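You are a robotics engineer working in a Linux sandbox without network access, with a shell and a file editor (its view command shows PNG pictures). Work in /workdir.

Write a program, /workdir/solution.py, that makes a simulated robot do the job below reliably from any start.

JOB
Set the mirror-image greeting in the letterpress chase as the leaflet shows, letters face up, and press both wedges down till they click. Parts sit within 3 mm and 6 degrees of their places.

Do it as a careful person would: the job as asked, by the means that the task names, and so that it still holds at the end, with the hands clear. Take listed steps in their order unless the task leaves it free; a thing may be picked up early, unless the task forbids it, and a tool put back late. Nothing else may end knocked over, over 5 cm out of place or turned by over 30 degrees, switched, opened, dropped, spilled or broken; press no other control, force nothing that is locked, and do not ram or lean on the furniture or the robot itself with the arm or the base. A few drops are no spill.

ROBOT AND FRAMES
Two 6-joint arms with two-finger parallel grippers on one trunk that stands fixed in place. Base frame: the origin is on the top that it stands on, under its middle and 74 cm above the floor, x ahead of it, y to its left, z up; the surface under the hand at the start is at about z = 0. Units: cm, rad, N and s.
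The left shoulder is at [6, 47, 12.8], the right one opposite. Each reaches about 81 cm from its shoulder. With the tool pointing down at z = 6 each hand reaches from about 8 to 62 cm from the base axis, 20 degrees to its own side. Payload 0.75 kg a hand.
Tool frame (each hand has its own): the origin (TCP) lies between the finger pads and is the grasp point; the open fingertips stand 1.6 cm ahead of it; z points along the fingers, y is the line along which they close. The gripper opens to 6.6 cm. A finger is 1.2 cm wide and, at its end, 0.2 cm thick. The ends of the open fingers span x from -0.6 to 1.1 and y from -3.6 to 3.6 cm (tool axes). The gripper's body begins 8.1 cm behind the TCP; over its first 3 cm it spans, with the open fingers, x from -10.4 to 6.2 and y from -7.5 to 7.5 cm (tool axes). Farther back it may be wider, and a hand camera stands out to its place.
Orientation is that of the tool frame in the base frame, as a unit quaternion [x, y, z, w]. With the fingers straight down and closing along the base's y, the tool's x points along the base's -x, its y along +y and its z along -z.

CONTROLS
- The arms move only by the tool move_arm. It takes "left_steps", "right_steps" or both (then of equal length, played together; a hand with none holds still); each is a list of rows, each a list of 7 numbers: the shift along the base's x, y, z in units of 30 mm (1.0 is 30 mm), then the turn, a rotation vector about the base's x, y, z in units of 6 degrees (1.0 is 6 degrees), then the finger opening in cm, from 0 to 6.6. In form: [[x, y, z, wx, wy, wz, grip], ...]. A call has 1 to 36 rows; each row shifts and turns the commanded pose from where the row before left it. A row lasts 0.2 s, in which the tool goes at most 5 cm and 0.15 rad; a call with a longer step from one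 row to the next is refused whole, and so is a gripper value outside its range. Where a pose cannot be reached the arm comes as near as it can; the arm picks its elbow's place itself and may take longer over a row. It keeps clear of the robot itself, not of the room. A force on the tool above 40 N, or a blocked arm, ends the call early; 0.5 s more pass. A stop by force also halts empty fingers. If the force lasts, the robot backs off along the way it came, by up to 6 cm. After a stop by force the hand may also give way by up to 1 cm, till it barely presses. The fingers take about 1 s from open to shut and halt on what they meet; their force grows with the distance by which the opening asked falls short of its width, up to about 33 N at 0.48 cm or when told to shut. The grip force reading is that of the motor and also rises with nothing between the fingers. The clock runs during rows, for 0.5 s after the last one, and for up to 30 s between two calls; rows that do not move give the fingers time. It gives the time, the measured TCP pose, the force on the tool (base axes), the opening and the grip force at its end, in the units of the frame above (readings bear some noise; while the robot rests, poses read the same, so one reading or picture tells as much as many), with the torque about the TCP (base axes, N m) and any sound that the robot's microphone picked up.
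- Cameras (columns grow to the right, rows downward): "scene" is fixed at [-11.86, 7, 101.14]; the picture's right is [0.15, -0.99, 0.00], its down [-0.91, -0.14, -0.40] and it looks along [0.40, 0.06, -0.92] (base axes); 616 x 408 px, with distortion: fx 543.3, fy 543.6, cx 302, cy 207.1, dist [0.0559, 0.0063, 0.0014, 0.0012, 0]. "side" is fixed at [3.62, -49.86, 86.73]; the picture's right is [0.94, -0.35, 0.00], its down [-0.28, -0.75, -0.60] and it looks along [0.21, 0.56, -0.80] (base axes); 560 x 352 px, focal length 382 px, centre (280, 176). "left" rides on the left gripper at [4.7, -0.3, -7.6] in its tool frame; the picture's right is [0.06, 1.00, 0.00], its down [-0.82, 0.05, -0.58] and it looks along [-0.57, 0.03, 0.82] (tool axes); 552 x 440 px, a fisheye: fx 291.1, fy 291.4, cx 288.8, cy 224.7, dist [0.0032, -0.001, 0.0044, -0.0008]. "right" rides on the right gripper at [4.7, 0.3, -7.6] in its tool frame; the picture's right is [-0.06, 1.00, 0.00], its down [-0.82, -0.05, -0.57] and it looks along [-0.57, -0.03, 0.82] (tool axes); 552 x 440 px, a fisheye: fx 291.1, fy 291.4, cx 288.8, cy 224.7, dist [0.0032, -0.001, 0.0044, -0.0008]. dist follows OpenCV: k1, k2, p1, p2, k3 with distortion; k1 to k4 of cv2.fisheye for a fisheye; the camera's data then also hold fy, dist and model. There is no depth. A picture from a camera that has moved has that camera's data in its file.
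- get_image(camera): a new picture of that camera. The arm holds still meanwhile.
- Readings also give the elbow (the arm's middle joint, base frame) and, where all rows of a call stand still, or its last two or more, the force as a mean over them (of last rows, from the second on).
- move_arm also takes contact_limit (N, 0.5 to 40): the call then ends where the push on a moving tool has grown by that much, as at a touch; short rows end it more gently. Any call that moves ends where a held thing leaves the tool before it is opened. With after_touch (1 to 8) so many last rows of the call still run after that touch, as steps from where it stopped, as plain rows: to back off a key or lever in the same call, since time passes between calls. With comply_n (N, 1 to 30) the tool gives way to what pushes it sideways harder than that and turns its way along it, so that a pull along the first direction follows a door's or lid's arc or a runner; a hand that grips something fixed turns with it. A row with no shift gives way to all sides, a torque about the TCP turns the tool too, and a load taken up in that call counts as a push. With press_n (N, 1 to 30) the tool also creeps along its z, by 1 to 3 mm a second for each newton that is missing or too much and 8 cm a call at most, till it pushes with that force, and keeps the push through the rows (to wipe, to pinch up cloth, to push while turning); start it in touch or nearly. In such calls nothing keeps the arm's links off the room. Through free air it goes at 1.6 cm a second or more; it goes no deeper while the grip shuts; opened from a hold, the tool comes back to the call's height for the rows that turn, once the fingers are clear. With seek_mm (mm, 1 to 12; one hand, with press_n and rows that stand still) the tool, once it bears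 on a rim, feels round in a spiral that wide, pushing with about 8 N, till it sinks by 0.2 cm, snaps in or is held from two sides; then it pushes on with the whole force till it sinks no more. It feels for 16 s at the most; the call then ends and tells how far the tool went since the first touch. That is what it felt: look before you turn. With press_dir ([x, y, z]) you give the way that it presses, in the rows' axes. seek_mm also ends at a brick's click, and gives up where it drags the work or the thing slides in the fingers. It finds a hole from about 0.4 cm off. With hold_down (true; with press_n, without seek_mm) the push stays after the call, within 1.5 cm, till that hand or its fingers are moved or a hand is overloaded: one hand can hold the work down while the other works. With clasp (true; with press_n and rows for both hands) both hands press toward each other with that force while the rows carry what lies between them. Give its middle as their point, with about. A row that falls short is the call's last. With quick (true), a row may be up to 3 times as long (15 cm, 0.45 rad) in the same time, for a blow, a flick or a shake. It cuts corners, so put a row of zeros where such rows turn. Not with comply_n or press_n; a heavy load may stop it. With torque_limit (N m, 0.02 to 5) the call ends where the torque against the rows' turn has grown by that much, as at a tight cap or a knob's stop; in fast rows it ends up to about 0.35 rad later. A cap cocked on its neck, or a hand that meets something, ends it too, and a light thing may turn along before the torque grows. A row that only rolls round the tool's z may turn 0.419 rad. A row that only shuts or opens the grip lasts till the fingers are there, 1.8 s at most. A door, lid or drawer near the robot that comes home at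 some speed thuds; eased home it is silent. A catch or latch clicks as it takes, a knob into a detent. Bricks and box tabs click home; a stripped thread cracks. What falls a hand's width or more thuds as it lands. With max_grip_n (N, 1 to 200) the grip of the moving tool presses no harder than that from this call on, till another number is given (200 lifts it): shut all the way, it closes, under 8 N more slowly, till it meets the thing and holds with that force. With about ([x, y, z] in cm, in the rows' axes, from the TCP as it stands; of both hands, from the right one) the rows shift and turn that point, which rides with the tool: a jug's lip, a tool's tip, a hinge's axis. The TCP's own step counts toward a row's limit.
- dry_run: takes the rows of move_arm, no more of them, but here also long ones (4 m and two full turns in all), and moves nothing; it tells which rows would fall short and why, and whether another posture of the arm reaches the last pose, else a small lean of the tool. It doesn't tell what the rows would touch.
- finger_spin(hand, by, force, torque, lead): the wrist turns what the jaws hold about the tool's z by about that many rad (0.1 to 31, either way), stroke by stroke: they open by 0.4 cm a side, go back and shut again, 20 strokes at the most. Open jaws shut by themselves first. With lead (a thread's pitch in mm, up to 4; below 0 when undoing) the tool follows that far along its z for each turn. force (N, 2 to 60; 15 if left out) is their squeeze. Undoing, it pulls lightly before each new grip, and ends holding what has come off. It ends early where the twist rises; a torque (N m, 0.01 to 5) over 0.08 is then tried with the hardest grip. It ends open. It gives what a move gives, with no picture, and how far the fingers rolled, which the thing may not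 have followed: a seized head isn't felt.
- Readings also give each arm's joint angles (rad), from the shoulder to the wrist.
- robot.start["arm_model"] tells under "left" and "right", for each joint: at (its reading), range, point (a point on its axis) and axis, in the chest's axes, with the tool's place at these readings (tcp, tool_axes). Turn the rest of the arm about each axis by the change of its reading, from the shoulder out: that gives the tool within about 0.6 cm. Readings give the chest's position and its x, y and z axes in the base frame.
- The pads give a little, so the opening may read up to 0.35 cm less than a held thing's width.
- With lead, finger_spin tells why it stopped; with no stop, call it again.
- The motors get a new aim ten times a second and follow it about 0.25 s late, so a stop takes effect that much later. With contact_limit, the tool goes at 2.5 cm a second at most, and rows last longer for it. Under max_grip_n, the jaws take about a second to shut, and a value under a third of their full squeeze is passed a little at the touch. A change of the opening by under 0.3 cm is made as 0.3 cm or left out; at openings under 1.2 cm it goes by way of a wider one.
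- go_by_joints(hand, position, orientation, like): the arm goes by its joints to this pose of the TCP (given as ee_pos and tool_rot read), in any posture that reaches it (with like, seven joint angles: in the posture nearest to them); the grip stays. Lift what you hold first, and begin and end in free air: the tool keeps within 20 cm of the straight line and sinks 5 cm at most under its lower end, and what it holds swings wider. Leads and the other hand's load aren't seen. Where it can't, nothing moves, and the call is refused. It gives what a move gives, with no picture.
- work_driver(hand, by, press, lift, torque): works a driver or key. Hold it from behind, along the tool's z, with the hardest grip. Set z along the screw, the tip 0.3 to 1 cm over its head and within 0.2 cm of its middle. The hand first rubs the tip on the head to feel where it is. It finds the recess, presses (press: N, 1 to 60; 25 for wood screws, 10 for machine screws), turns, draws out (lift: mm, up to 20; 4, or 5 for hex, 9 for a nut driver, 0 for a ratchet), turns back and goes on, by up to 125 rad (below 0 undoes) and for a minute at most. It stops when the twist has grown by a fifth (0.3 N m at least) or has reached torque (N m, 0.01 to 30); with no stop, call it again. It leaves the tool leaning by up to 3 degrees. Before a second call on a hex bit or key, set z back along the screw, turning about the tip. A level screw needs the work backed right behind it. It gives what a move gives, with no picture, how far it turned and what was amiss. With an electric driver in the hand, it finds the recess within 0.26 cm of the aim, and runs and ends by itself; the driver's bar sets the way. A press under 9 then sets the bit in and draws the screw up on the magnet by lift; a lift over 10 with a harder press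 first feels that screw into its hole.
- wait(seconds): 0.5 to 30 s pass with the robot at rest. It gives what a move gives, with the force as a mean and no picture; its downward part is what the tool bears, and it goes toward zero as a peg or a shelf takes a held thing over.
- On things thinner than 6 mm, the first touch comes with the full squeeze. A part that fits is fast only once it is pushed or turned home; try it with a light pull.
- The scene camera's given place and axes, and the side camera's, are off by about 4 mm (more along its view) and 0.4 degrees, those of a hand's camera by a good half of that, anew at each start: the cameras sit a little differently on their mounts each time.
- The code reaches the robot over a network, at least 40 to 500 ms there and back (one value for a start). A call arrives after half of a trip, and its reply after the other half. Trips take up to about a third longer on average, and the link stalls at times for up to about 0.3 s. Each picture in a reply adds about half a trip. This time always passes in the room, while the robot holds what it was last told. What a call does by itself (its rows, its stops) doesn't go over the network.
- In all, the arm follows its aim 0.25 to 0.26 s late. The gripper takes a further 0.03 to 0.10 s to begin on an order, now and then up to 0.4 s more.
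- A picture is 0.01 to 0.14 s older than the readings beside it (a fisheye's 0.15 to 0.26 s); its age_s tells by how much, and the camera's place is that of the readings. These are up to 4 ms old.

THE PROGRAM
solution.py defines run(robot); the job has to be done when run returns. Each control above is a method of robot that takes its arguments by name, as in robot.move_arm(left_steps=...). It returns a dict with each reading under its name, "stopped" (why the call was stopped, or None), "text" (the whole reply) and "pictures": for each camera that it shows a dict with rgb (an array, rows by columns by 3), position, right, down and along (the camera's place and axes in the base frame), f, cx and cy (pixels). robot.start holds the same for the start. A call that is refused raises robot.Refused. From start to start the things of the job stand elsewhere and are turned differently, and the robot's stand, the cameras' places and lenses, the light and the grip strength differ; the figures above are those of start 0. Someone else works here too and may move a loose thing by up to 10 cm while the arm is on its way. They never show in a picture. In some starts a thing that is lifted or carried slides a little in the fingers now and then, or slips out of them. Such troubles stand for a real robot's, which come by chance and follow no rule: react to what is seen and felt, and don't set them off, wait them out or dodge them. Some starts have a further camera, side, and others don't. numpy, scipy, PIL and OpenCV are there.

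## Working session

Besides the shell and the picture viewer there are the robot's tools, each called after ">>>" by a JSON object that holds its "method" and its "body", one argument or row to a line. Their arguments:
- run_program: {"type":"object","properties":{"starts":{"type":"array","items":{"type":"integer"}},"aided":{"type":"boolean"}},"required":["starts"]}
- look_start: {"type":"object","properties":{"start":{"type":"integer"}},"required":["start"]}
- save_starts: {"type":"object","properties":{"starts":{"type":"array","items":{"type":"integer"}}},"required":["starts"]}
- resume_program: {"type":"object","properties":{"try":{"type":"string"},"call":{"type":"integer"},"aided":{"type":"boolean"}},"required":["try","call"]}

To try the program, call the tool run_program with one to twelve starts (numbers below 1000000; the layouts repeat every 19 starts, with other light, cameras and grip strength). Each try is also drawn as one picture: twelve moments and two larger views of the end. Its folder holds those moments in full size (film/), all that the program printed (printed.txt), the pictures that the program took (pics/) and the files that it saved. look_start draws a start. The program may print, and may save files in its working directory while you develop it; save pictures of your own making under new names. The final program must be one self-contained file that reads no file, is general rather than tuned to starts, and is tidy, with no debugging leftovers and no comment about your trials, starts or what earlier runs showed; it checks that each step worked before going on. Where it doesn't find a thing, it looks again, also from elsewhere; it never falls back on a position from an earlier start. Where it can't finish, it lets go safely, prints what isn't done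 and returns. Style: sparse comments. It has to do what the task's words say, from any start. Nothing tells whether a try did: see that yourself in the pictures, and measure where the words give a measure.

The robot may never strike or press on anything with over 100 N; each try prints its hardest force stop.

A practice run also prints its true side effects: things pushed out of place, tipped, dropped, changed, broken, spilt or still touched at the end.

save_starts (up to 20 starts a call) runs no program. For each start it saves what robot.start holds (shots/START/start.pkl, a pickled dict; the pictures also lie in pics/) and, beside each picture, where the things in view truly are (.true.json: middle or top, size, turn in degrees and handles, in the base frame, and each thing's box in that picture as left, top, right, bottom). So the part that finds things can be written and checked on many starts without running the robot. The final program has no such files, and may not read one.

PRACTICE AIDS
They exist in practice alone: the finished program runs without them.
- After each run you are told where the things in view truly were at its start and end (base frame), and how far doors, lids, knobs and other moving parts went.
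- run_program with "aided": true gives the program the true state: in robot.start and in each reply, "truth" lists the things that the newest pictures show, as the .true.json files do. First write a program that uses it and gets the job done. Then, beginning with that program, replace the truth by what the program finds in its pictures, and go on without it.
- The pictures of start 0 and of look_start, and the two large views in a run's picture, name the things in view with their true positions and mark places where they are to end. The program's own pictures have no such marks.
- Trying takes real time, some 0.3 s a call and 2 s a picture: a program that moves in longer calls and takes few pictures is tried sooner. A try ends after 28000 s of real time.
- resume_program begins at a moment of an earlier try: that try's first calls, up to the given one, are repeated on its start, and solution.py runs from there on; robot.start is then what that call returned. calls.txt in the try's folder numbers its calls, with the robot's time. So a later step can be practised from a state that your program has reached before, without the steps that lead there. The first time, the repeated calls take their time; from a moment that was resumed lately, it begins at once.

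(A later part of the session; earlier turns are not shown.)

```bash
cd /workdir && cat src/plan.py src/devtail.py
```

```text
# ---------------------------------------------------------------- finding things and getting about

ROOM = np.arange(-20.0, 90), np.arange(-80.0, 80)
HAND = np.array([[-10.4, 3, -8.1], [-10.4, -3, -8.1], [-12.5, 0, -12], [6.2, 3, -8.1], [6.2, -3, -8.1],
                 [2, 7.5, -8.1], [2, -7.5, -8.1], [-4, 7.5, -8.1], [-4, -7.5, -8.1], [0, 0, 1.6]])
TRAVEL = 6.2


class Stuck(Exception):
    pass


class Scout(World):
    """Moves the hands about clear of the room, and looks for things."""

    def __init__(self, robot):
        super().__init__(robot)
        self.room = np.full([len(axis) for axis in ROOM], -20, np.float32)
        self.parked, self.visited = set(), []

    def intrusion(self, points):
        """How far the points lie within what stands round the free part of the table."""
        return sample(self.room, points[..., 1::-1] - [ROOM[1][0], ROOM[0][0]])

    def cost(self, arm, T):
        hand = HAND @ np.swapaxes(T[..., :3, :3], -1, -2) + T[..., None, :3, 3]
        return arm.strain(T) + 0.7 * np.maximum(self.intrusion(hand).max(-1) + 1.5, 0) ** 2

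    def make_way(self, arm):
        for other in self.arms:
            if other is not arm and other not in self.parked:
                self.park(other)

    def travel(self, arm, goal, grip=None):
        self.make_way(arm)
        return self.fly(arm, goal, grip)

    def fly(self, arm, goal, grip):
        """Lift, then go to goal; round by a point in the open if the straight way is tight."""
        self.parked.discard(arm)
        height = min(TRAVEL, tip_of(goal)[2])
        if tip_of(arm.T)[2] < height - 0.8:
            arm.go(raised(arm.T, height), pace=2)
        start, direct = arm.T, arm.path(arm.T, goal, 8)
        bearable = self.cost(arm, direct[[0, -1]]).max() + 1.5
        ways = [(self.cost(arm, direct).max(), [goal])]
        if ways[0][0] > bearable:
            for T, (x, y) in itertools.product(direct[::2], grid([22, 30, 38], arm.outward * np.array([2, 14, 26]))):
                via = shifted(T, [x - T[0, 3], y - T[1, 3], 0])
                worst = self.cost(arm, np.r_[arm.path(start, via, 5), arm.path(via, goal, 5)]).max()
                ways.append((max(worst, bearable) + 0.01 * norm(via[:3, 3] - T[:3, 3]), [via, goal]))
        return all(arm.go(T, grip) for T in min(ways, key=first)[1])

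    def park(self, arm):
        tip = (31, 40, 19) if arm.outward > 0 else (23, -33, 25)
        self.fly(arm, tool_at(tip, -arm.outward * 20 * DEG), OPEN)
        self.parked.add(arm)

    def viewpoint(self, arm, point, height, roll=None):
        """The cost and the pose of a good view of a point."""
        back = unit((arm.shoulder - point) * [1, 1, 0])
        poses = np.array([tool_at([*(point + back * d)[:2], height], yaw, lean) for d in range(-8, 21, 4)
                          for yaw in np.arange(0, 360, 20) * DEG for lean in span(20, 20) * DEG])
        cameras = poses @ arm.mount
        ray = np.einsum("nji,nj->ni", cameras[:, :3, :3], point - cameras[:, :3, 3])
        aside = ray[:, :2] / np.maximum(ray[:, 2:], 1) - [0, -0.35]
        turn = arm.roll(poses) - (arm.roll(arm.T) if roll is None else roll)
        cost = self.cost(arm, poses) + norm(aside * [2.5, 7]) ** 2 + 0.15 * norm(ray)
        cost += np.abs(turn) * (0.3 if roll is None else 3) + 8 * (1 + poses[:, 2, 2])
        return cost.min(), poses[cost.argmin()]

    def inspect(self, point, *wanted, height=12, arm=None, roll=None):
        views = [(*self.viewpoint(a, point, height, roll), a) for a in ([arm] if arm else self.arms)]
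        cost, T, arm = min(views, key=lambda v: v[0] + 4 * (v[2] in self.parked))
        if cost > 60:
            return False
        self.travel(arm, T, None if arm.held else OPEN)
        return self.look(arm, *wanted)

    def overview(self):
        """Clear the scene camera's view; note the chase, the loose things and what stands round them."""
        for arm in self.arms:
            self.park(arm)
        view = self.picture("scene")
        depth = np.full(view.light.shape, 1e3, np.float32)
        score, T = view.search(self.chase, pose((32, 3, 0)), flat_steps(28, 1.3, np.arange(0, 180, 10) * DEG), depth)
        score, T = view.search(self.chase, T, flat_steps(1.2, 0.3, span(9, 1.5) * DEG), depth)
        if not self.chase.known or self.chase.distance(T[:3, 3]) > -4:
            self.chase.reset(None, T, level(1.2, 2.5))
            self.chase.known, self.lug_votes = True, 0.0
        cells = grid(*ROOM, [0])
        blocked = np.zeros(len(cells), bool)
        for view in (view, View(self.robot.start["pictures"]["scene"])):
            uv = view.project(cells)
            blocked |= view.inside(uv) & ((sample(view.looks[STEEL], uv) > 0.5) | (sample(view.warmth, uv) < -0.25))
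            for outline, _, _ in view.blobs(view.render([self.chase])[1]):
                self.note(view.ground(outline.mean(0), 1.2))
        blocked &= (self.chase.distance(cells) > 2) & (cells[:, 0] > 8)
        blocked = ndimage.binary_opening(blocked.reshape(self.room.shape), disc(2))
        blocked = ndimage.binary_opening(ndimage.binary_closing(blocked, disc(2)), disc(4))
        blocked |= (norm(cells) < 3.5).reshape(blocked.shape)
        self.room = np.float32(ndimage.distance_transform_edt(blocked) - ndimage.distance_transform_edt(~blocked))

    def calibrate(self, arm):
        for height, roll in ((17, 0), (14, 80), (12, -60)):
            self.inspect(self.chase.T[:3, 3], self.chase, height=height, arm=arm, roll=roll * DEG * arm.outward)

    def find(self, parts):
        """Look at the unexplained spots, then all over the table, until the parts are known."""
        sweep = [p for p in grid(np.arange(10, 60, 12), np.arange(-34, 50, 14), [1.2]) if self.intrusion(p) < 0]
        for attempt in range(3):
            visited = []
            while not all(p.known for p in parts):
                active = min(self.arms, key=lambda a: a in self.parked)
                spots = [s for s in self.spots + sweep * (attempt > 0)
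                         if self.intrusion(s) < 1 and all(norm(s - v) > 2 for v in visited)]
                if not spots:
                    break
                mine = lambda s: s[1] * active.outward > -6
                visited.append(min(spots, key=lambda s: norm(s - tip_of(active.T)) + 100 * (not mine(s))))
                self.inspect(visited[-1], height=(11, 14, 8)[attempt], roll=(None, None, 1.5)[attempt])
            else:
                return
            self.overview()
        raise Stuck("could not find: " + ", ".join(p.name for p in parts if not p.known))


# ======== development wrapper
import time as _time, pickle as _pickle, traceback as _tb, functools as _ft
np.set_printoptions(suppress=True, precision=2, linewidth=200)
_S = dict(n=0, pic=0, truth={}, log=None, job=None, t=0, rec=[])
def _abbr(n): return {'first long bar':'b1','second long bar':'b2','short bar':'b3','long wedge':'w1','short wedge':'w2','heart':'he','flower':'fl','chase':'ch','fingers':'fi'}.get(n,n)
def _log(*a):
    _S['log'].write(' '.join(str(x) for x in a) + '\n'); _S['log'].flush()
def _v(x, f='%.2f'): return '(' + ' '.join(f % a for a in x) + ')'
class _Robot:
    def __init__(s, r): s._r = r; s.start = r.start; s.Refused = r.Refused
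    def __getattr__(s, name):
        f = getattr(s._r, name)
        def call(**k):
            r = f(**k); _S['n'] += 1
            _S['t'] = r.get('time_s', _S['t'])
            if name == 'get_image': _S['picture'] = r['pictures'][k['camera']]
            if r.get('truth'): _S['truth'] = r['truth']
            odd = [x for x in r['text'].split('\n') if 'joints allow a turn' not in x and not x.startswith(('left_', 'right_', 'chest', 'time', 'truth', 'hardest', 'stops so', 'left joints', 'right joints', 'every row'))] if name != 'get_image' else []
            if odd: _log('   #%d %s says: %s' % (_S['n'], name, ' | '.join(odd)[:400]))
            return r
        return call
def _true(b):
    best = None
    for t in _S['truth']:
        n = t['name'].replace('type letter ', '').replace(' block', '').replace('letterpress ', '').replace(' ornament', '').replace(' spacing', '').replace(' locking', '')
        n = n.upper() if len(n) == 1 else n
        if n == b.name or n == 'long bar' and 'long bar' in b.name:
            T = pose((*t['centre'][:2], t['foot_top_z'][0]), Z * (t['yaw'] + (90 if n == 'short wedge' else 0)) * DEG)
            if best is None or norm(T[:3, 3] - b.world()[:3, 3]) < norm(best[0][:3, 3] - b.world()[:3, 3]): best = T, t
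    return best
def _rel(j, p):
    T = inv(j.chase.T) @ p.world(); H = PLACES[p.name]
    o = '%s est%s y%.1f t%.1f' % (_abbr(p.name), _v((T - H)[:3, 3]), wrap(yaw_of(T) - yaw_of(H), p.period) / DEG, np.arccos(min(1, T[2, 2])) / DEG)
    a, c = _true(p), _true(j.chase)
    if a and c:
        T = inv(c[0]) @ a[0]; o += ' true%s y%.0f t%.0f' % (_v((T - H)[:3, 3]), wrap(yaw_of(T) - yaw_of(H), p.period) / DEG, a[1]['tilt'])
    return o
def _overlay(w, a, s=1.5):
    v = w.view; e = v.edges(w.bodies() + [a.fingers]); off, good = v.match(e, 2)
    im = cv2.resize(((v.image[..., ::-1].clip(0, 2) / 2) ** .75 * 255).astype(np.uint8), None, fx=s, fy=s, interpolation=cv2.INTER_CUBIC)
    for u, o, g, b in zip(e['uv'], off, good, e['bold'] | e['relief']):
        if b: cv2.circle(im, tuple(np.round((u + .5) * s - .5).astype(int)), 1, (0, 255, 0) if g > .3 and abs(o) < 1.3 else (0, 0, 255) if g <= .3 else (255, 0, 255), -1)
    cv2.putText(im, str(_S['n']), (5, 25), 0, .8, (0, 255, 255), 2)
    return im
def _wrap(cls, name, after=None, before=None):
    f = getattr(cls, name, None)
    if f is None: return
    @_ft.wraps(f)
    def g(self, *a, **k):
        c = before(self, *a, **k) if before else None
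        r = f(self, *a, **k)
        if after: after(self, r, c, *a, **k)
        return r
    setattr(cls, name, g)
def _looked(w, r, before, arm, *a, **k):
    now = set(w.bodies()); p = arm.held or _S.get('part')
    o = '  #%d look %s' % (_S['n'], arm.side[0]) + ''.join(' %s:%d/%.2f' % (_abbr(b.name), *v) for b, v in w.report.items() if b is p or v[0] >= 12 and (v[1] < .65 or b is w.chase))
    if now - before: o += ' +' + ','.join(_abbr(b.name) for b in now - before)
    if before - now: o += ' LOST ' + ','.join(_abbr(b.name) for b in before - now)
    if p and p.known:
        if w.chase.distance(p.world()[:3, 3]) < 0: o += ' ' + _rel(w, p)
        if arm.held or w.chase.distance(p.world()[:3, 3]) > 0: o += ' tip-in-part' + _v(apply(inv(p.world()), tip_of(arm.T))) + ' lean%.1f' % (lean_of(inv(p.world()) @ arm.T) / DEG)
    _pickle.dump(dict(_S['snap'], after=_state(w), picture=_S['picture'], truth=_S['truth']), open('s%04d.pkl' % _S['n'], 'wb'))
    _log(o + ('' if r else ' UNSEEN')); cv2.imwrite('v%04d.jpg' % _S['n'], _overlay(w, arm), [1, 85])
def _went(arm, r, c, T, *a, **k):
    d = difference(arm.T @ TIP, T @ TIP)
    if _S.get('part') and _S['job'].chase.known: d[:3] = d[:3] @ _S['job'].chase.T[:3, :3]
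    _log('  #%d go %s %s miss%s %s w%.2f F%s' % (_S['n'], arm.side[0], _v(tip_of(T), '%.1f'), _v(d[:3]), _v(d[3:] / DEG, '%.1f'), arm.width, _v(arm.reply[arm.side + '_contact_force'], '%.0f')))
def _step(name):
    def f(j, *a, **k):
        o = []
        if name in ('set', 'press'): _pickle.dump(dict(_state(j), room=j.room), open('c%04d.pkl' % _S['n'], 'wb'))
        for x in a:
            if isinstance(x, Part): _S['part'] = x; o.append(_abbr(x.name))
            elif isinstance(x, Arm): o.append(x.side)
            elif isinstance(x, np.ndarray) and x.shape == (4, 4): o.append(_v(x[:3, 3], '%.1f') + ('lean%.0f yaw%.0f' % (lean_of(x) / DEG, closing_yaw(x) / DEG) if x[2, 2] < 0 else ''))
            elif isinstance(x, np.ndarray): o.append(_v(x, '%.1f'))
            elif isinstance(x, list): o.append(len(x))
        _S['step'] = name
        _log('#%d t%.0f %s' % (_S['n'], _S['t'], name.upper()), *o)
    return f
def _state(j):
    fr = j.filter.frames; idx = {id(f): i for i, f in enumerate(fr)}
    return dict(P=j.filter.P.copy(), frames=[{k: idx.get(id(v)) if k == 'parent' else np.copy(v) if isinstance(v, np.ndarray) else v for k, v in vars(f).items() if k in ('parent', 'T', 'known', 'error', 'q', 'reading')} for f in fr],
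                arms=[dict(width=a.width, grip=a.grip, command=a.command, sag=a.sag, held=a.held.name if a.held else None, parked=a in j.parked) for a in j.arms], lug_votes=j.lug_votes, spots=list(j.spots), clicked=set(j.clicked), n=_S['n'])
def _restore(j, s):
    fr = j.filter.frames; j.filter.P = s['P'].copy()
    for f, d in zip(fr, s['frames']): vars(f).update({k: (None if v is None else fr[v]) if k == 'parent' else np.copy(v) if isinstance(v, np.ndarray) else v for k, v in d.items()})
    j.parked = {a for a, d in zip(j.arms, s['arms']) if d['parked']}
    for a, d in zip(j.arms, s['arms']): a.width, a.grip, a.command, a.sag, a.held = d['width'], d['grip'], d['command'], d['sag'], j.parts.get(d['held'])
    j.lug_votes, j.spots, j.clicked = s['lug_votes'], list(s['spots']), set(s['clicked'])
def _before(w, arm, *wanted):
    _S['snap'] = dict(before=_state(w), side=arm.side, wanted=[b.name for b in wanted], step=_S.get('step'), part=getattr(_S.get('part'), 'name', None)); return set(w.bodies())
_wrap(World, 'look', _looked, _before)
_wrap(Arm, 'go', _went)
_wrap(Arm, 'send', lambda a, r, c, rows, *x, **k: _S['rec'].append((_S['n'], a.side, a.joints.solve(a.command, a.joints.q), a.joints.q, np.r_[a.reply[a.side + '_contact_force'], a.reply[a.side + '_ft_torque']], tip_of(a.T), len(rows), a.held is not None, _S.get('step'))))
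_wrap(Arm, 'set_grip', lambda arm, r, c, w: _log('  #%d grip %.1f -> %.2f f%.0f' % (_S['n'], w, arm.width, arm.reply[arm.side + '_gripper_force'])))
_wrap(Job, 'plans', lambda j, r, c, *a, **k: _log('  plans', [(round(float(p[0]), 1), p[1].side[0], 'in' if p[3] else 'relay') for p in r[:3]]))
for _n in ('overview', 'set', 'confirm', 'abandon', 'lose', 'pick', 'insert', 'put_down', 'release', 'shove', 'press', 'park', 'inspect', 'right', 'check', 'extract', 'nudge', 'seat'): _wrap(Job, _n, None, _step(_n))
_wrap(Job, '__init__', lambda j, *a: _S.update(job=j))
_run = run
def run(robot):
    _S.update(log=open('log.txt', 'w'), n=0, rec=[], part=None, truth={}); t0 = _time.time()
    _pickle.dump(robot.start, open('start.pkl', 'wb'))
    try: _run(_Robot(robot))
    except Exception: _log(_tb.format_exc()); print(_tb.format_exc()[-600:])
    j = _S['job']; _pickle.dump(_S['rec'], open('rec.pkl', 'wb'))
    for p in j.parts.values():
        if p.known: _log('END', _rel(j, p))
    print('calls %d sim %.0f real %.0f cpu %.0f' % (_S['n'], _S['t'], _time.time() - t0, _time.process_time()))
```

```bash
cd /workdir && sed -n 1,330p src/see.py
```

```text
LINES = (("K", "N", "A", "H", "T"), ("heart", "U", "O", "Y", "flower"))
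EITHER_WAY_UP = ("H", "O", "flower")
BLOCK_DEPTH, BLOCK_BODY, BLOCK_FACE = 3.0, 2.1, 2.3
BARS = {"first long bar": 12.2, "second long bar": 12.2, "short bar": 9.2}
BAR_SIDE = 1.6
WEDGES = {"long wedge": 5.4, "short wedge": 4.2}
WEDGE_WIDTH, WEDGE_HEIGHT = 2.4, 2.1

# The chase's x runs along the lines and its y towards the first line, as in the leaflet's view from above.
OUTER, INNER, RIM, BED = (9.6, 7.3), (8.21, 5.91), 2.0, 0.8
LUGS = (((-5.59, -5.91), (-4.83, -4.84)), ((0.75, -5.91), (1.51, -4.84)),
        ((7.14, -1.73), (8.21, -0.97)), ((7.14, 3.42), (8.21, 4.17)))
LUG_TOP = 1.9

# One finger in the tool frame, with the gripper shut: the blade, and the knuckle behind it.
BLADE = np.array([[0.95, 0, 1.57], [-0.07, 0, 1.54], [-2.46, 0.66, -5], [1.77, 1.75, -2.5],
                  [0.95, 0.02, 1.57], [2.25, 0.65, -5], [2.25, 2.8, -5], [-2.46, 2.8, -5]])
KNUCKLE = ((-2.7, 0.7, -8.5), (2.8, 14, -4.4))

TABLE, STEEL, IRON, FINGER, WOOD, BROWN, ORANGE, INK = range(8)
WARM = 0.34
X, Y, Z = np.eye(3)
DEG = np.pi / 180


# ---------------------------------------------------------------- geometry

def rot(w):
    return cv2.Rodrigues(np.asarray(w, float))[0]


def rotvec(R):
    return Rotation.from_matrix(R[:3, :3]).as_rotvec()


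def pose(p=(0, 0, 0), w=(0, 0, 0)):
    T = np.eye(4)
    T[:3, :3], T[:3, 3] = rot(w), p
    return T


def from_axes(p, R):
    u, _, vt = np.linalg.svd(np.asarray(R, float))
    T = pose(p)
    T[:3, :3] = u @ vt
    return T


def inv(T):
    return np.linalg.inv(T)


def apply(T, points):
    return np.asarray(points, float) @ T[:3, :3].T + T[:3, 3]


def yaw_of(T):
    return np.arctan2(T[1, 0], T[0, 0])


def wrap(angle, period=2 * np.pi):
    return (angle + period / 2) % period - period / 2


def norm(v):
    return np.linalg.norm(v, axis=-1)


def unit(v):
    return v / np.maximum(norm(v), 1e-12)[..., None]


def soft(x):
    return 1 / (1 + np.exp(-np.clip(x, -20, 20)))


def span(half, step):
    n = int(half / step + 1e-6)
    return np.arange(-n, n + 1) * step


def grid(*axes):
    return np.stack(np.meshgrid(*axes, indexing="ij"), -1).reshape(-1, len(axes)).astype(float)


def box(lo, hi):
    return np.array(list(itertools.product(*zip(lo, hi))), float)


def box_edges(corners):
    return [(corners[a], corners[b]) for a in range(8) for b in range(a) if a ^ b in (1, 2, 4)]


def along(segments, step):
    """Evenly spaced points on the segments, with their tangents."""
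    points, tangents = [np.zeros((0, 3))], [np.zeros((0, 3))]
    for a, b in segments:
        n = max(1, round(norm(b - a) / step))
        points.append(a + (np.arange(n)[:, None] + 0.5) / n * (b - a))
        tangents.append(np.tile(unit(b - a), (n, 1)))
    return np.concatenate(points), np.concatenate(tangents)


def loop(corners):
    return list(zip(corners, np.roll(corners, -1, axis=0)))


def rectangle(x, y, z):
    return loop(np.array([[x, y, z], [-x, y, z], [-x, -y, z], [x, -y, z]], float))


def solid(corners, material):
    planes = ConvexHull(corners).equations
    planes = planes[np.unique(planes.round(4) + 0.0, axis=0, return_index=True)[1]]
    middle = corners.mean(0)
    return planes, material, middle, norm(corners - middle).max()


def outlines(name):
    return [np.array([p.split(",") for p in ring.split()], float) / 100 for ring in GLYPHS[name][1].split("/")]


def wood_at(name, points):
    """Share of bare wood round each point of a block's face."""
    face = np.ones((400, 400), np.float32)
    cv2.fillPoly(face, [np.round(ring * 100 + 200).astype(np.int32) for ring in outlines(name)], 0)
    return sample(cv2.GaussianBlur(face, (0, 0), 6), points[:, :2] * 100 + 200)


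# ---------------------------------------------------------------- the filter and the things in it

class Filter:
    """Joint covariance of the small errors, six each, of all frames."""

    def __init__(self):
        self.frames, self.P = [], np.zeros((0, 0))

    def add(self, frame):
        self.frames.append(frame)
        self.P = np.pad(self.P, (0, 6))
        return slice(len(self.P) - 6, len(self.P))

    def nudge(self, step):
        for frame in self.frames:
            frame.nudge(step[frame.slot])

    def save(self):
        return [dict(vars(frame)) for frame in self.frames]

    def restore(self, saved):
        for frame, state in zip(self.frames, saved):
            vars(frame).update(state)


class Frame:
    def __init__(self, flt, parent=None, T=np.eye(4), sd=0):
        self.filter, self.slot = flt, flt.add(self)
        self.reset(parent, T, sd)

    def reset(self, parent, T, sd):
        self.parent, self.T = parent, T.copy()
        self.loosen(sd, keep=0)

    def loosen(self, sd, keep=1.0):
        P = self.filter.P
        P[self.slot] *= keep
        P[:, self.slot] *= keep
        P[self.slot, self.slot] += np.diag(np.ones(6) * np.square(sd))

    def nudge(self, step):
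        T = pose(self.T[:3, 3] + step[:3])
        T[:3, :3] = rot(step[3:]) @ self.T[:3, :3]
        self.T = T

    def world(self):
        return self.parent.world() @ self.T if self.parent else self.T

    def own_twist(self):
        R = self.parent.world()[:3, :3] if self.parent else np.eye(3)
        return np.block([[R, np.cross(self.world()[:3, 3], R.T).T], [np.zeros((3, 3)), R]])

    def twist(self):
        """How the frame moves in the world for each entry of the filter's state."""
        M = self.parent.twist() if self.parent else np.zeros((6, len(self.filter.P)))
        M[:, self.slot] = self.own_twist()
        return M


def level(shift, turn):
    """Spread of something that lies flat."""
    return np.array([shift, shift, 0, 0, 0, turn * DEG])


class Body(Frame):
    def __init__(self, flt, name, solids, edges, step=0.35):
        super().__init__(flt)
        self.name, self.solids, self.known = name, solids, False
        self.points, self.tangents = along(edges, step)
        self.relief = np.zeros(len(self.points), bool)

    def distance(self, points):
        """How far the points lie outside the body's footprint."""
        return (np.abs(apply(inv(self.world()), points)[..., :2]) - self.size[:2] / 2).max(-1)

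    def clearance(self, points):
        local = apply(inv(self.world()), points)
        return np.min([(local @ planes[:, :3].T + planes[:, 3]).max(-1) for planes, *_ in self.solids], axis=0)


class Chase(Body):
    size = np.array([*OUTER, RIM / 2]) * 2

    def __init__(self, flt):
        (a, b), (x, y) = OUTER, INNER
        lugs = [box((*lo, BED), (*hi, LUG_TOP)) for lo, hi in LUGS]
        walls = [box((-a, y, 0), (a, b, RIM)), box((-a, -b, 0), (a, -y, RIM)),
                 box((-a, -y, 0), (-x, y, RIM)), box((x, -y, 0), (a, y, RIM))]
        solids = [solid(v, IRON) for v in walls + lugs] + [solid(box((-x, -y, 0), (x, y, BED)), STEEL)]
        shapes = [box((-a, -b, 0.08), (a, b, RIM)), box((-x, -y, BED - 0.03), (x, y, RIM))] + lugs
        super().__init__(flt, "chase", solids, [e for v in shapes for e in box_edges(v)], 0.45)
        rings = [(rectangle(a - 0.7, b - 0.7, RIM), IRON), (rectangle(x - 1.8, y - 1.8, BED), STEEL),
                 (rectangle(a + 1.2, b + 1.2, 0), TABLE)]
        rings = [(along(edges, 1.8)[0], material) for edges, material in rings]
        self.skin = np.concatenate([p for p, _ in rings])
        self.coat = np.concatenate([np.full(len(p), m) for p, m in rings])
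        self.probes = self.skin, self.coat


class Part(Body):
    """Origin in the middle of the underside; x along a bar or wedge, y up the letter."""

    def __init__(self, flt, name):
        if name in GLYPHS:
            self.size, self.material = np.array([GLYPHS[name][0], BLOCK_DEPTH, BLOCK_BODY]), WOOD
        elif name in BARS:
            self.size, self.material = np.array([BARS[name], BAR_SIDE, BAR_SIDE]), BROWN
        else:
            self.size, self.material = np.array([WEDGES[name], WEDGE_WIDTH, WEDGE_HEIGHT]), ORANGE
        self.period = np.pi if name in EITHER_WAY_UP or name not in GLYPHS else 2 * np.pi
        x, y, z = self.size * [0.5, 0.5, 1]
        corners = box((-x, -y, 0.23), (x, y, z))
        if self.material == ORANGE:
            corners[::2, :2] -= np.sign(corners[::2, :2]) * 0.09
        super().__init__(flt, name, [solid(corners, self.material)], box_edges(corners))
        self.corners = corners
        rim = along(rectangle(x - 0.2, y - 0.2, z - 0.3), 2.2)[0]
        self.probes = rim, np.full(len(rim), INK)
        if self.material == WOOD:
            rings = [np.c_[ring, np.full(len(ring), BLOCK_FACE)] for ring in outlines(name)]
            points, tangents = along([e for ring in rings for e in loop(ring) if norm(e[1] - e[0]) > 0.28], 0.3)
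            self.relief = np.r_[self.relief, np.ones(len(points), bool)]
            self.points, self.tangents = np.r_[self.points, points], np.r_[self.tangents, tangents]
            self.skin = grid(span(x - 0.05, 0.18), span(y - 0.05, 0.18), [BLOCK_FACE - 0.08])
            self.wood = wood_at(name, self.skin)
        else:
            top, foot = (along(rectangle(x - d, y - d, h), 0.5)[0] for d, h in ((0.15, z), (0.3, 0.35)))
            self.skin = np.r_[top, foot]
            self.coat = np.r_[np.full(len(top), self.material), np.full(len(foot), INK)]


class Fingers(Body):
    def __init__(self, flt, tool):
        super().__init__(flt, "fingers", [], [])
        self.parent, self.known = tool, True
        self.probes = np.zeros((0, 3)), np.zeros(0, int)

    def open_to(self, width, measure):
        sides = [(v + [0, width / 2, 0]) * [1, s, 1] for s in (1, -1) for v in (BLADE, box(*KNUCKLE))]
        self.solids = [solid(v, FINGER) for v in sides]
        edges = [(v[a], v[a] + share * (v[b] - v[a])) for v in sides[::2]
                 for a, b, share in ((0, 1, 1), (1, 2, 0.6), (0, 3, 0.7))]
        self.points, self.tangents = along(edges if measure else [], 0.2)
        self.relief = np.zeros(len(self.points), bool)


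# ---------------------------------------------------------------- pictures

def sample(image, uv):
    flat = uv.reshape(-1, 2).astype(np.float32)
    padded = np.pad(flat, ((0, 1000 - len(flat) % 1000), (0, 0))).reshape(-1, 1000, 2)
    out = cv2.remap(image, padded, None, cv2.INTER_LINEAR, borderMode=cv2.BORDER_REPLICATE)
    return out.reshape((-1,) + image.shape[2:])[:len(flat)].reshape(uv.shape[:-1] + image.shape[2:])


def camera_pose(picture):
    return from_axes(picture["position"], np.array([picture["right"], picture["down"], picture["along"]]).T)


def tones(colour):
    """Brightness, warmth (red against blue) and redness (red against green), with the table as white."""
    r, g, b = np.moveaxis(np.maximum(colour, 0) + 0.03, -1, 0)
    return colour.mean(-1), np.log(r / b), np.log(r / g)


def woodiness(colour):
    return colour[..., 1] - 0.6 * colour[..., 2]


class View:
    def __init__(self, picture):
        self.T = camera_pose(picture)
        self.fisheye = picture.get("model") == "fisheye"
        self.focal = np.array([picture["f"], picture.get("fy", picture["f"])])
        self.centre = np.array([picture["cx"], picture["cy"]])
        self.k = np.asarray(picture.get("dist", np.zeros(5)), float)
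        rgb = np.asarray(picture["rgb"], np.float32)[..., :3]
        self.height, self.width = rgb.shape[:2]
        pixels = cv2.GaussianBlur(rgb, (0, 0), 2)[::4, ::4].reshape(-1, 3) + 1
        pixels = pixels[pixels.mean(1) > 0.5 * np.percentile(pixels.mean(1), 75)]
        warmth = np.log(pixels[:, 0] / pixels[:, 2])
        self.image = rgb / np.median(pixels[warmth < np.percentile(warmth, 8) + 0.07], axis=0)
        smooth = cv2.GaussianBlur(self.image, (0, 0), 0.8)
        self.light, self.warmth, red = tones(smooth)
        self.wood = woodiness(smooth)
        warm = soft((self.warmth - WARM + 0.07 * soft((0.33 - self.light) / 0.05)) / 0.035)
        reddish = soft((red - 0.47 * self.warmth) / 0.015)
        orange = soft((red - 0.56) / 0.025)
        blue = soft((0.09 - self.warmth) / 0.015) * soft((self.light - 0.4) / 0.04)
        dark = soft((0.72 - self.light) / 0.06)
        self.looks = {TABLE: blue, STEEL: (1 - blue) * (1 - dark * (1 - warm)), IRON: (1 - blue) * (1 - warm) * dark,
                      BROWN: warm * reddish * (1 - orange), ORANGE: warm * orange, INK: warm}

    @property
    def eye(self):
        return self.T[:3, 3]

    def lens(self, v):
        k = self.k
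        if self.fisheye:
            r = np.hypot(v[..., 0], v[..., 1]) + 1e-9
```

```bash
cd /workdir && sed -n 330,601p src/see.py; cut -c1-150 src/glyphs.py | head -20; cat seg.sh sumlog.py tools_mont.py
```

```text
            r = np.hypot(v[..., 0], v[..., 1]) + 1e-9
            a = np.arctan2(r, v[..., 2])
            s = a * a
            return v[..., :2] * (a * (1 + s * (k[0] + s * (k[1] + s * (k[2] + s * k[3])))) / r)[..., None]
        x, y = (v[..., i] / np.maximum(v[..., 2], 1e-3) for i in (0, 1))
        s = np.minimum(x * x + y * y, 2.0)
        gain = 1 + s * (k[0] + s * (k[1] + s * k[4]))
        return np.stack([x * gain + 2 * k[2] * x * y + k[3] * (s + 2 * x * x),
                         y * gain + 2 * k[3] * x * y + k[2] * (s + 2 * y * y)], -1)

    def project(self, points):
        return self.lens((points - self.eye) @ self.T[:3, :3]) * self.focal + self.centre

    def motion(self, points):
        """How the points' pixels move with a twist of the world."""
        D = np.stack([(self.project(points + 1e-3 * d) - self.project(points)) * 1e3 for d in (X, Y, Z)], -1)
        return np.concatenate([D, np.cross(points[:, None], D)], -1)

    def rays(self, uv):
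        want = (uv - self.centre) / self.focal
        m = want
        for _ in range(3):
            a = norm(m)[..., None] + 1e-9
            v = np.concatenate([m / a * np.sin(a), np.cos(a)] if self.fisheye else [m, np.ones_like(a)], -1)
            m = m + want - self.lens(v)
        return unit(v) @ self.T[:3, :3].T

    def inside(self, uv, margin=4):
        ok = (uv > margin).all(-1) & (uv < [self.width - 1 - margin, self.height - 1 - margin]).all(-1)
        return ok & (norm(uv - self.centre) < self.focal[0] - margin) if self.fisheye else ok

    def ground(self, uv, z):
        d = self.rays(uv)
        return self.eye + d * ((z - self.eye[2]) / np.minimum(d[..., 2], -0.05))[..., None]

    def cast(self, bodies, rays):
        """Distance, face number and material of the first thing that each ray meets."""
        depth = np.where(rays[:, 2] < -0.02, -self.eye[2] / np.minimum(rays[:, 2], -0.02), 1e3)
        face, material = np.zeros((2, len(rays)), int)
        count = 0
        for body in bodies:
            T = body.world()
            eye = (self.eye - T[:3, 3]) @ T[:3, :3]
            for planes, stuff, middle, radius in body.solids:
                count += 1
                to = T[:3, :3] @ (middle - eye)
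                clear = to @ to - radius ** 2
                i = np.flatnonzero(rays @ to > np.sqrt(clear)) if clear > 0 else np.arange(len(rays))
                slope = rays[i] @ (T[:3, :3] @ planes[:, :3].T) + 1e-12
                t = -(planes[:, :3] @ eye + planes[:, 3]) / slope
                entry = np.where(slope < 0, t, -1e9)
                near = entry.max(1)
                hit = (near > 0) & (near < np.where(slope > 0, t, 1e9).min(1)) & (near < depth[i])
                depth[i[hit]], material[i[hit]] = near[hit], stuff
                face[i[hit]] = count * 32 + entry.argmax(1)[hit]
        return depth, face, material

    def render(self, bodies):
        uv = grid(np.arange(0, self.height, 2), np.arange(0, self.width, 2))[:, ::-1] + 0.5
        depth, _, material = self.cast(bodies, self.rays(uv))
        depth[~self.inside(uv)], material[~self.inside(uv)] = 0, FINGER
        shape = ((self.height + 1) // 2, (self.width + 1) // 2)
        return [cv2.resize(m.reshape(shape).astype(np.float32), (self.width, self.height),
                           interpolation=cv2.INTER_NEAREST) for m in (depth, material)]

    def edges(self, bodies):
        """The points of the bodies' edges that should show, and the materials on their two sides."""
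        owner = np.concatenate([np.full(len(b.points), i) for i, b in enumerate(bodies)])
        relief = np.concatenate([b.relief for b in bodies])
        local = np.concatenate([b.points for b in bodies])
        poses = np.array([b.world() for b in bodies])[owner]
        tangent = np.einsum("nij,nj->ni", poses[:, :3, :3], np.concatenate([b.tangents for b in bodies]))
        outward = np.cross(tangent, poses[:, :3, 2])
        facing = (outward * (self.eye - poses[:, :3, 3])).sum(1) > 0
        local[relief & facing, 2] = BLOCK_BODY
        world = np.einsum("nij,nj->ni", poses[:, :3, :3], local) + poses[:, :3, 3]
        uv, distance = self.project(world), norm(world - self.eye)
        step = self.project(world + 0.01 * tangent) - uv
        normal = unit(step[:, ::-1] * [-1, 1])
        normal[relief & (((self.project(world + 0.01 * outward) - uv) * normal).sum(1) < 0)] *= -1
        steep = (unit(self.eye - world) * poses[:, :3, 2]).sum(1)
        ok = self.inside(uv) & (norm(step) > 0.055) & (~relief | (distance < 27) & (steep > 0.55))
        ok[ok] = self.cast(bodies, unit(world[ok] - self.eye))[0] > distance[ok] - 0.08
        e = {k: v[ok] for k, v in dict(owner=owner, local=local, uv=uv, normal=normal, relief=relief).items()}
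        probes = e["uv"][:, None] + np.array([-4, -2.5, -0.4, 0.4, 2.5, 4])[:, None] * e["normal"][:, None]
        _, face, stuff = (a.reshape(-1, 6) for a in self.cast(bodies, self.rays(probes.reshape(-1, 2))))
        e["a"], e["b"] = np.where(e["relief"], INK, stuff[:, 2]), np.where(e["relief"], WOOD, stuff[:, 3])
        e["clean"] = (face[:, 1] == face[:, 2]) & (face[:, 3] == face[:, 4]) | e["relief"]
        plain = (face[:, 2] != face[:, 3]) & (stuff[:, 1] == stuff[:, 2]) & (stuff[:, 3] == stuff[:, 4])
        finger = np.array([isinstance(b, Fingers) for b in bodies])[e["owner"]]
        ok = np.where(e["relief"], (stuff[:, 2:4] == WOOD).all(1), plain) & (finger | (stuff != FINGER).all(1))
        ok &= ~finger | (np.minimum(e["a"], e["b"]) < IRON)
        e["bold"] = (e["a"] != e["b"]) & (np.minimum(e["a"], e["b"]) < WOOD)
        return {k: v[ok] for k, v in e.items()}

    def match(self, e, reach):
        """For each edge point, the best fitting edge within reach pixels and how good it is."""
        s = span(reach + 3, 0.5)
        uv = e["uv"][:, None] + s[:, None] * e["normal"][:, None]
        side = (e["normal"][:, ::-1] * [-1, 1])[:, None]
        colour = sum(sample(self.image, uv + k * side) for k in range(-2, 3)) / 5
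        colour = ndimage.gaussian_filter1d(colour, 1.2, axis=1, mode="nearest")
        change = colour[:, 6:-4] - colour[:, 4:-6]
        slope = np.hypot(norm(change), 1.7 * (change[..., 0] - change[..., 2]))
        light, warmth, _ = tones(colour)
        a, b = e["a"][:, None], e["b"][:, None]
        before, after = np.s_[:, 2:-10], np.s_[:, 10:-2]
        fit = 1.0
        for stuff, at in ((a, before), (b, after)):
            fit = fit * soft(np.where(stuff >= WOOD, warmth[at] - WARM + 0.14, WARM + 0.08 - warmth[at]) / 0.04)
        warmer = np.select([(a < WOOD) != (b < WOOD), a + b == TABLE + IRON], [0.1, 0.05]) * np.sign(b - a)
        fit = fit * np.where(warmer != 0, soft(4 * ((warmth[after] - warmth[before]) / (warmer + 1e-9) - 1)), 1)
        darker = ((a < WOOD) & (b < WOOD) & (warmer == 0)) * np.sign(b - a)
        fit = fit * np.where(darker != 0, soft((np.log((light[before] + 0.04) / (light[after] + 0.04)) * darker - 0.15) / 0.06), 1)
        wood = woodiness(colour)
        fit = np.where(e["relief"][:, None], soft((wood[after] - wood[before] - 0.04) / 0.015), fit)
        peak = (slope[:, 1:-1] >= slope[:, :-2]) & (slope[:, 1:-1] > slope[:, 2:])
        good = peak * fit * np.minimum(slope[:, 1:-1] / 0.08, 1)
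        j = (good * np.sqrt(slope[:, 1:-1]) * np.exp(-(s[6:-6] / reach) ** 2)).argmax(1)
        i = np.arange(len(j))
        lo, mid, hi = slope[i, j], slope[i, j + 1], slope[i, j + 2]
        offset = s[6:-6][j] + peak[i, j] * 0.25 * (lo - hi) / np.minimum(lo - 2 * mid + hi, -1e-6)
        return offset, good[i, j]

    def rate(self, body, poses, depth):
        """How well the body's colours or letter match at each pose, leaving out what is hidden."""
        scores = []
        for chunk in np.array_split(poses, 1 + len(poses) * len(body.skin) // 300000):
            points = (body.skin @ chunk[:, :3, :3].transpose(0, 2, 1) + chunk[:, None, :3, 3]).astype(np.float32)
            uv = self.project(points)
            seen = self.inside(uv) & (sample(depth, uv) > norm(points - self.eye) - 0.5)
            count = np.maximum(seen.sum(1), 1)
            if body.name in GLYPHS:
                a, b = ((m - (m * seen).sum(1, keepdims=True) / count[:, None]) * seen
                        for m in (sample(self.wood, uv), body.wood[None]))
                warm = (sample(self.looks[INK], uv) * seen) @ body.wood / np.maximum(seen @ body.wood, 1)
                score = (a * b).sum(1) / (norm(a) * norm(b) + 1e-6) + np.minimum(warm - 0.85, 0)
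            else:
                score = sum((sample(self.looks[m], uv[:, body.coat == m]) * seen[:, body.coat == m]).sum(1)
                            for m in set(body.coat)) / count
            scores.append(score * np.minimum(seen.mean(1) / 0.6, 1) ** 0.5)
        return np.concatenate(scores)

    def search(self, body, start, steps, depth):
        """Score and pose of the best among the poses start * step."""
        poses = start @ steps
        scores = self.rate(body, poses, depth)
        best = (scores - 1e-3 * norm(norm(steps - np.eye(4)))).argmax()
        return scores[best], poses[best]

    def blobs(self, material):
        """Outlines of the warm patches that lie clear on the table or the chase and that nothing explains."""
        warm = cv2.morphologyEx(np.uint8(self.looks[INK] > 0.5), cv2.MORPH_CLOSE, disc(2))
        taken = cv2.dilate(np.uint8(material >= FINGER), disc(2))
        plain = (self.looks[TABLE] > 0.3) | (material > TABLE)
        for outline in cv2.findContours(warm, cv2.RETR_EXTERNAL, cv2.CHAIN_APPROX_NONE)[0]:
            if cv2.contourArea(outline) < 0.0004 * self.focal[0] ** 2:
                continue
            mask = cv2.fillConvexPoly(np.zeros_like(warm), cv2.convexHull(outline), 1)
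            ring = cv2.dilate(mask, disc(8)) > cv2.dilate(mask, disc(4))
            if plain[ring].mean() > 0.55 and taken[mask > 0].mean() < 0.5:
                yield outline[:, 0].astype(float), mask > 0, not taken[outline[:, 0, 1], outline[:, 0, 0]].any()

    def overlay(self, part, outline, z, tilt=np.eye(4)):
        """The pose, lying at height z, at which the part's silhouette best covers an outline; and how well."""
        def shadow(T):
            corners = apply(T, part.corners)
            return hull(self.eye + (corners - self.eye) * (self.eye[2] / (self.eye[2] - corners[:, 2:])))

        patch = hull(self.ground(outline, 0))
        middle = centroid(patch)
        best = 0, None
        for turns in (span(90, 10) * DEG, span(6, 2) * DEG):
            start = best[1] if best[0] else pose((*middle, z)) @ tilt
            for turn in turns:
                T = pose(w=Z * turn) @ start
                T[:3, 3] = start[:3, 3]
                for _ in range(2):
                    T[:2, 3] += (middle - centroid(shadow(T))) * (1 - (z + 1) / self.eye[2])
                both = cv2.intersectConvexConvex(shadow(T), patch)[0]
                share = both / (cv2.contourArea(shadow(T)) + cv2.contourArea(patch) - both)
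                best = max(best, (share, T), key=first)
        return best


def first(pair):
    return pair[0]


def disc(radius):
    return cv2.getStructuringElement(cv2.MORPH_ELLIPSE, (2 * radius + 1, 2 * radius + 1))


def hull(points):
    return cv2.convexHull(points[:, :2].astype(np.float32))[:, 0]


def centroid(polygon):
    m = cv2.moments(polygon)
    return np.array([m["m10"], m["m01"]]) / m["m00"] if m["m00"] else polygon.mean(0)


def poses_of(steps):
    """Poses from rows of a shift and a rotation vector."""
    poses = np.tile(np.eye(4), (len(steps), 1, 1))
    poses[:, :3, :3], poses[:, :3, 3] = Rotation.from_rotvec(steps[:, 3:]).as_matrix(), steps[:, :3]
    return poses


def flat_steps(half, step, turns):
    return poses_of(grid(span(half, step), span(half, step), [0], [0], [0], turns))


def align(view, camera, bodies):
    """The step of the filter's state that best lays the bodies on their colours, if it is a long one."""
    P = camera.filter.P
    free = (view.render([b for b in bodies if isinstance(b, Fingers)])[1] != FINGER).astype(np.float32)
    points = [apply(b.world(), b.probes[0]) for b in bodies]
    J = np.concatenate([view.motion(p) @ (b.twist() - camera.twist()) for b, p in zip(bodies, points)])
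    uv, coat = view.project(np.concatenate(points)), np.concatenate([b.probes[1] for b in bodies])
    ok = view.inside(uv, -20) & (norm(np.concatenate(points) - view.eye) < 45)
    if ok.sum() < 4:
        return []
    J, uv, coat = J[ok].reshape(-1, len(P)), uv[ok], coat[ok]
    power, modes = (a[..., -3:] for a in np.linalg.eigh(J @ P @ J.T))
    steps = P @ J.T @ modes / np.sqrt(power + 1e-9)
    amounts = grid(*(span(3, max(0.2, 3.5 / np.sqrt(p / len(uv) + 1e-9))) for p in power))
    moved = uv + (amounts @ (J @ steps).T).reshape(len(amounts), -1, 2).astype(np.float32)
    score = sum(sample(cv2.GaussianBlur((view.looks[m] - 0.5) * free, (0, 0), 2.5), moved[:, coat == m]).sum(1)
                for m in set(coat))
    best = (score - 0.3 * (amounts ** 2).sum(1)).argmax()
    return [steps @ amounts[best]] if norm(moved[best] - uv).mean() > 4 else []


def fit(view, camera, bodies, guess, muted=(), reaches=(8, 5, 3, 2)):
    """Iterated Kalman update. Gives the new covariance and each body's points expected and share found."""
    flt = camera.filter
    total = np.zeros(len(flt.P)) + guess
    flt.nudge(total)
    keep = np.array([b not in muted for b in bodies])
    for reach in reaches:
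        view.T = camera.world()
        e = view.edges(bodies)
        offset, good = view.match(e, reach)
        target = e["uv"] + offset[:, None] * e["normal"]
        usable = e["bold"] if reach > 3 else e["clean"]
        use = keep[e["owner"]] & (good > 0.3) & (usable | e["relief"] & (reach < 6))
        for _ in range(3):
            view.T = camera.world()
            poses = np.array([b.world() for b in bodies])[e["owner"]]
            points = np.einsum("nij,nj->ni", poses[:, :3, :3], e["local"]) + poses[:, :3, 3]
            miss = ((view.project(points) - target) * e["normal"]).sum(1)
            rows = np.einsum("ni,nij->nj", e["normal"], view.motion(points))
            weight = use * good / (1 + (miss / max(0.8, reach / 2.5)) ** 2) ** 2 / max(1.5, reach / 2) ** 2
            H, g, own = np.zeros_like(flt.P), np.zeros(len(flt.P)), camera.twist()
            for i in np.unique(e["owner"][use]):
                m, M = e["owner"] == i, bodies[i].twist() - own
                H += M.T @ (rows[m].T * weight[m] @ rows[m]) @ M
                g += M.T @ (rows[m].T @ (weight * miss)[m])
            P = np.linalg.solve(np.eye(len(g)) + flt.P @ H, flt.P)
            step = P @ (H @ total - g) - total
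            flt.nudge(step)
            total += step
    view.T = camera.world()
    telling = e["bold"] | e["relief"]
    found = (good > 0.3) & (np.abs(miss) < 1.3)
    report = {}
    for i, body in enumerate(bodies):
        m = telling & (e["owner"] == i)
        report[body] = (m.sum(), found[m].mean() if m.any() else 0.0)
    view.e, view.miss, view.good = e, miss, good  #DEV
    return (P + P.T) / 2, report
GLYPHS = {
    "K": (2.71,
          "-99,135 -107,123 -104,107 -68,83 -33,45 -27,30 -33,7 -101,-93 -122,-108 -123,-127 -112,-133 -56,-134 "
          "12,-38 26,-29 34,-39 33,-80 13,-108 10,-127 23,-136 94,-137 118,-133 124,-124 124,-110 120,-103 "
          "100,-93 98,-83 98,51 101,82 125,110 124,128 113,134 24,134 13,118 13,109 19,95 35,78 33,53 26,45 "
          "-25,95 -26,120 -31,133"),
    "N": (2.48,
          "108,130 45,131 32,125 -33,25 -53,4 -60,13 -61,94 -36,113 -36,124 -41,130 -101,128 -110,122 -110,111 "
          "-89,89 -89,-117 -82,-127 -67,-127 -57,-120 5,-20 42,31 51,18 52,-88 49,-98 29,-111 27,-121 37,-129 "
          "99,-129 111,-123 109,-110 94,-104 85,-92 85,91 92,103 109,113"),
    "A": (2.37,
          "17,133 -16,132 -26,123 -87,-86 -108,-116 -100,-131 -47,-137 -20,-133 -15,-114 -28,-90 -22,-70 "
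          "-13,-59 43,-57 53,-68 57,-94 39,-117 46,-133 91,-137 103,-129 105,-115 83,-84 29,108 / 19,31 29,-1 "
          "19,-13 1,-14 -5,-7 -1,18 7,29"),
    "H": (2.62,
          "-114,128 -120,112 -101,97 -96,87 -97,-90 -120,-111 -118,-125 -108,-130 -14,-129 -8,-121 -9,-109 "
          "-26,-97 -32,-87 -30,-32 -17,-23 13,-23 30,-31 33,-77 29,-94 9,-109 11,-126 18,-131 114,-128 120,-112 "
          "101,-97 96,-87 97,90 120,111 118,125 108,130 14,129 8,121 9,109 26,97 32,87 30,32 17,23 -13,23 "
          "-30,31 -33,77 -29,94 -9,109 -11,126 -18,131"),
    "T": (2.0,
#!/bin/bash
awk -v a=$2 -v b=$3 '{if (match($0,/#[0-9]+/)) n=substr($0,RSTART+1,RLENGTH-1)+0} n>=a && n<=b' runs/$1/log.txt | sed 's/tip-in-part/tip/; s/ F(.*)$//; s/ w[0-9.]*$//' | cut -c1-${4:-175}
import sys,glob,re
for d in sorted(glob.glob(f'runs/{sys.argv[1]}_*')):
    L=open(d+'/log.txt').read().split('\n'); o=[]; cur=None
    for l in L:
        m=re.match(r'#(\d+) t\d+ (\w+) ?(.*)',l)
        if m:
            n,k,r=m.groups(); w=r.split()
            if k=='SET':
                if w[0]!=cur: o.append('| '+w[0]+'@'+n); cur=w[0]
            elif k=='PICK': o.append('p'+w[0][0])
            elif k=='SHOVE': o.append('sh')
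            elif k=='INSERT': o.append('i')
            elif k=='PRESS': o.append('| PRESS')
            elif k not in('RELEASE','PARK','INSPECT'): o.append(k+'@'+n)
            elif k=='INSPECT' and cur: o.append('?')
        elif 'says' in l:
            m=re.search(r'#(\d+) (\w+) says: (.*)',l); t=m[3]
            o.append('SNAP' if t=='heard: snap' else '[dry]' if m[2]=='dry_run' else '[%s %s]'%(m[1],t[:90]))
        elif 'UNSEEN' in l: o.append('u'+re.search(r'#(\d+)',l)[1])
        elif l.startswith('END'):
            m=re.search(r'true\((\S+) (\S+) (\S+)\) y(\S+) t(\S+)',l)
            if m and (max(abs(float(m[i])) for i in (1,2,3))>.24 or abs(float(m[4]))>3 or float(m[5])>3): o.append('BAD '+l[4:])
        elif 'Error' in l: o.append(l)
    print(d[5:],' '.join(o))
import cv2, numpy as np, sys, glob
def mont(ims, cols, scale=1.0):
    ims=[cv2.resize(i,None,fx=scale,fy=scale,interpolation=cv2.INTER_CUBIC if scale>1 else cv2.INTER_AREA) for i in ims]
    h=max(i.shape[0] for i in ims); w=max(i.shape[1] for i in ims)
    rows=(len(ims)+cols-1)//cols
    out=np.zeros((rows*h,cols*w,3),np.uint8)
    for k,i in enumerate(ims):
        if i.ndim==2: i=np.dstack([i]*3)
        out[(k//cols)*h:(k//cols)*h+i.shape[0],(k%cols)*w:(k%cols)*w+i.shape[1]]=i
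    return out
if __name__=='__main__':
    ims=[]
    for a in sys.argv[1:]:
        if not a.isdigit(): run=a; continue
        ims.append(cv2.imread('runs/%s/v%04d.jpg'%(run,int(a)))[:430])
    cv2.imwrite('tmp/a.png',mont(ims,2,.85))
```

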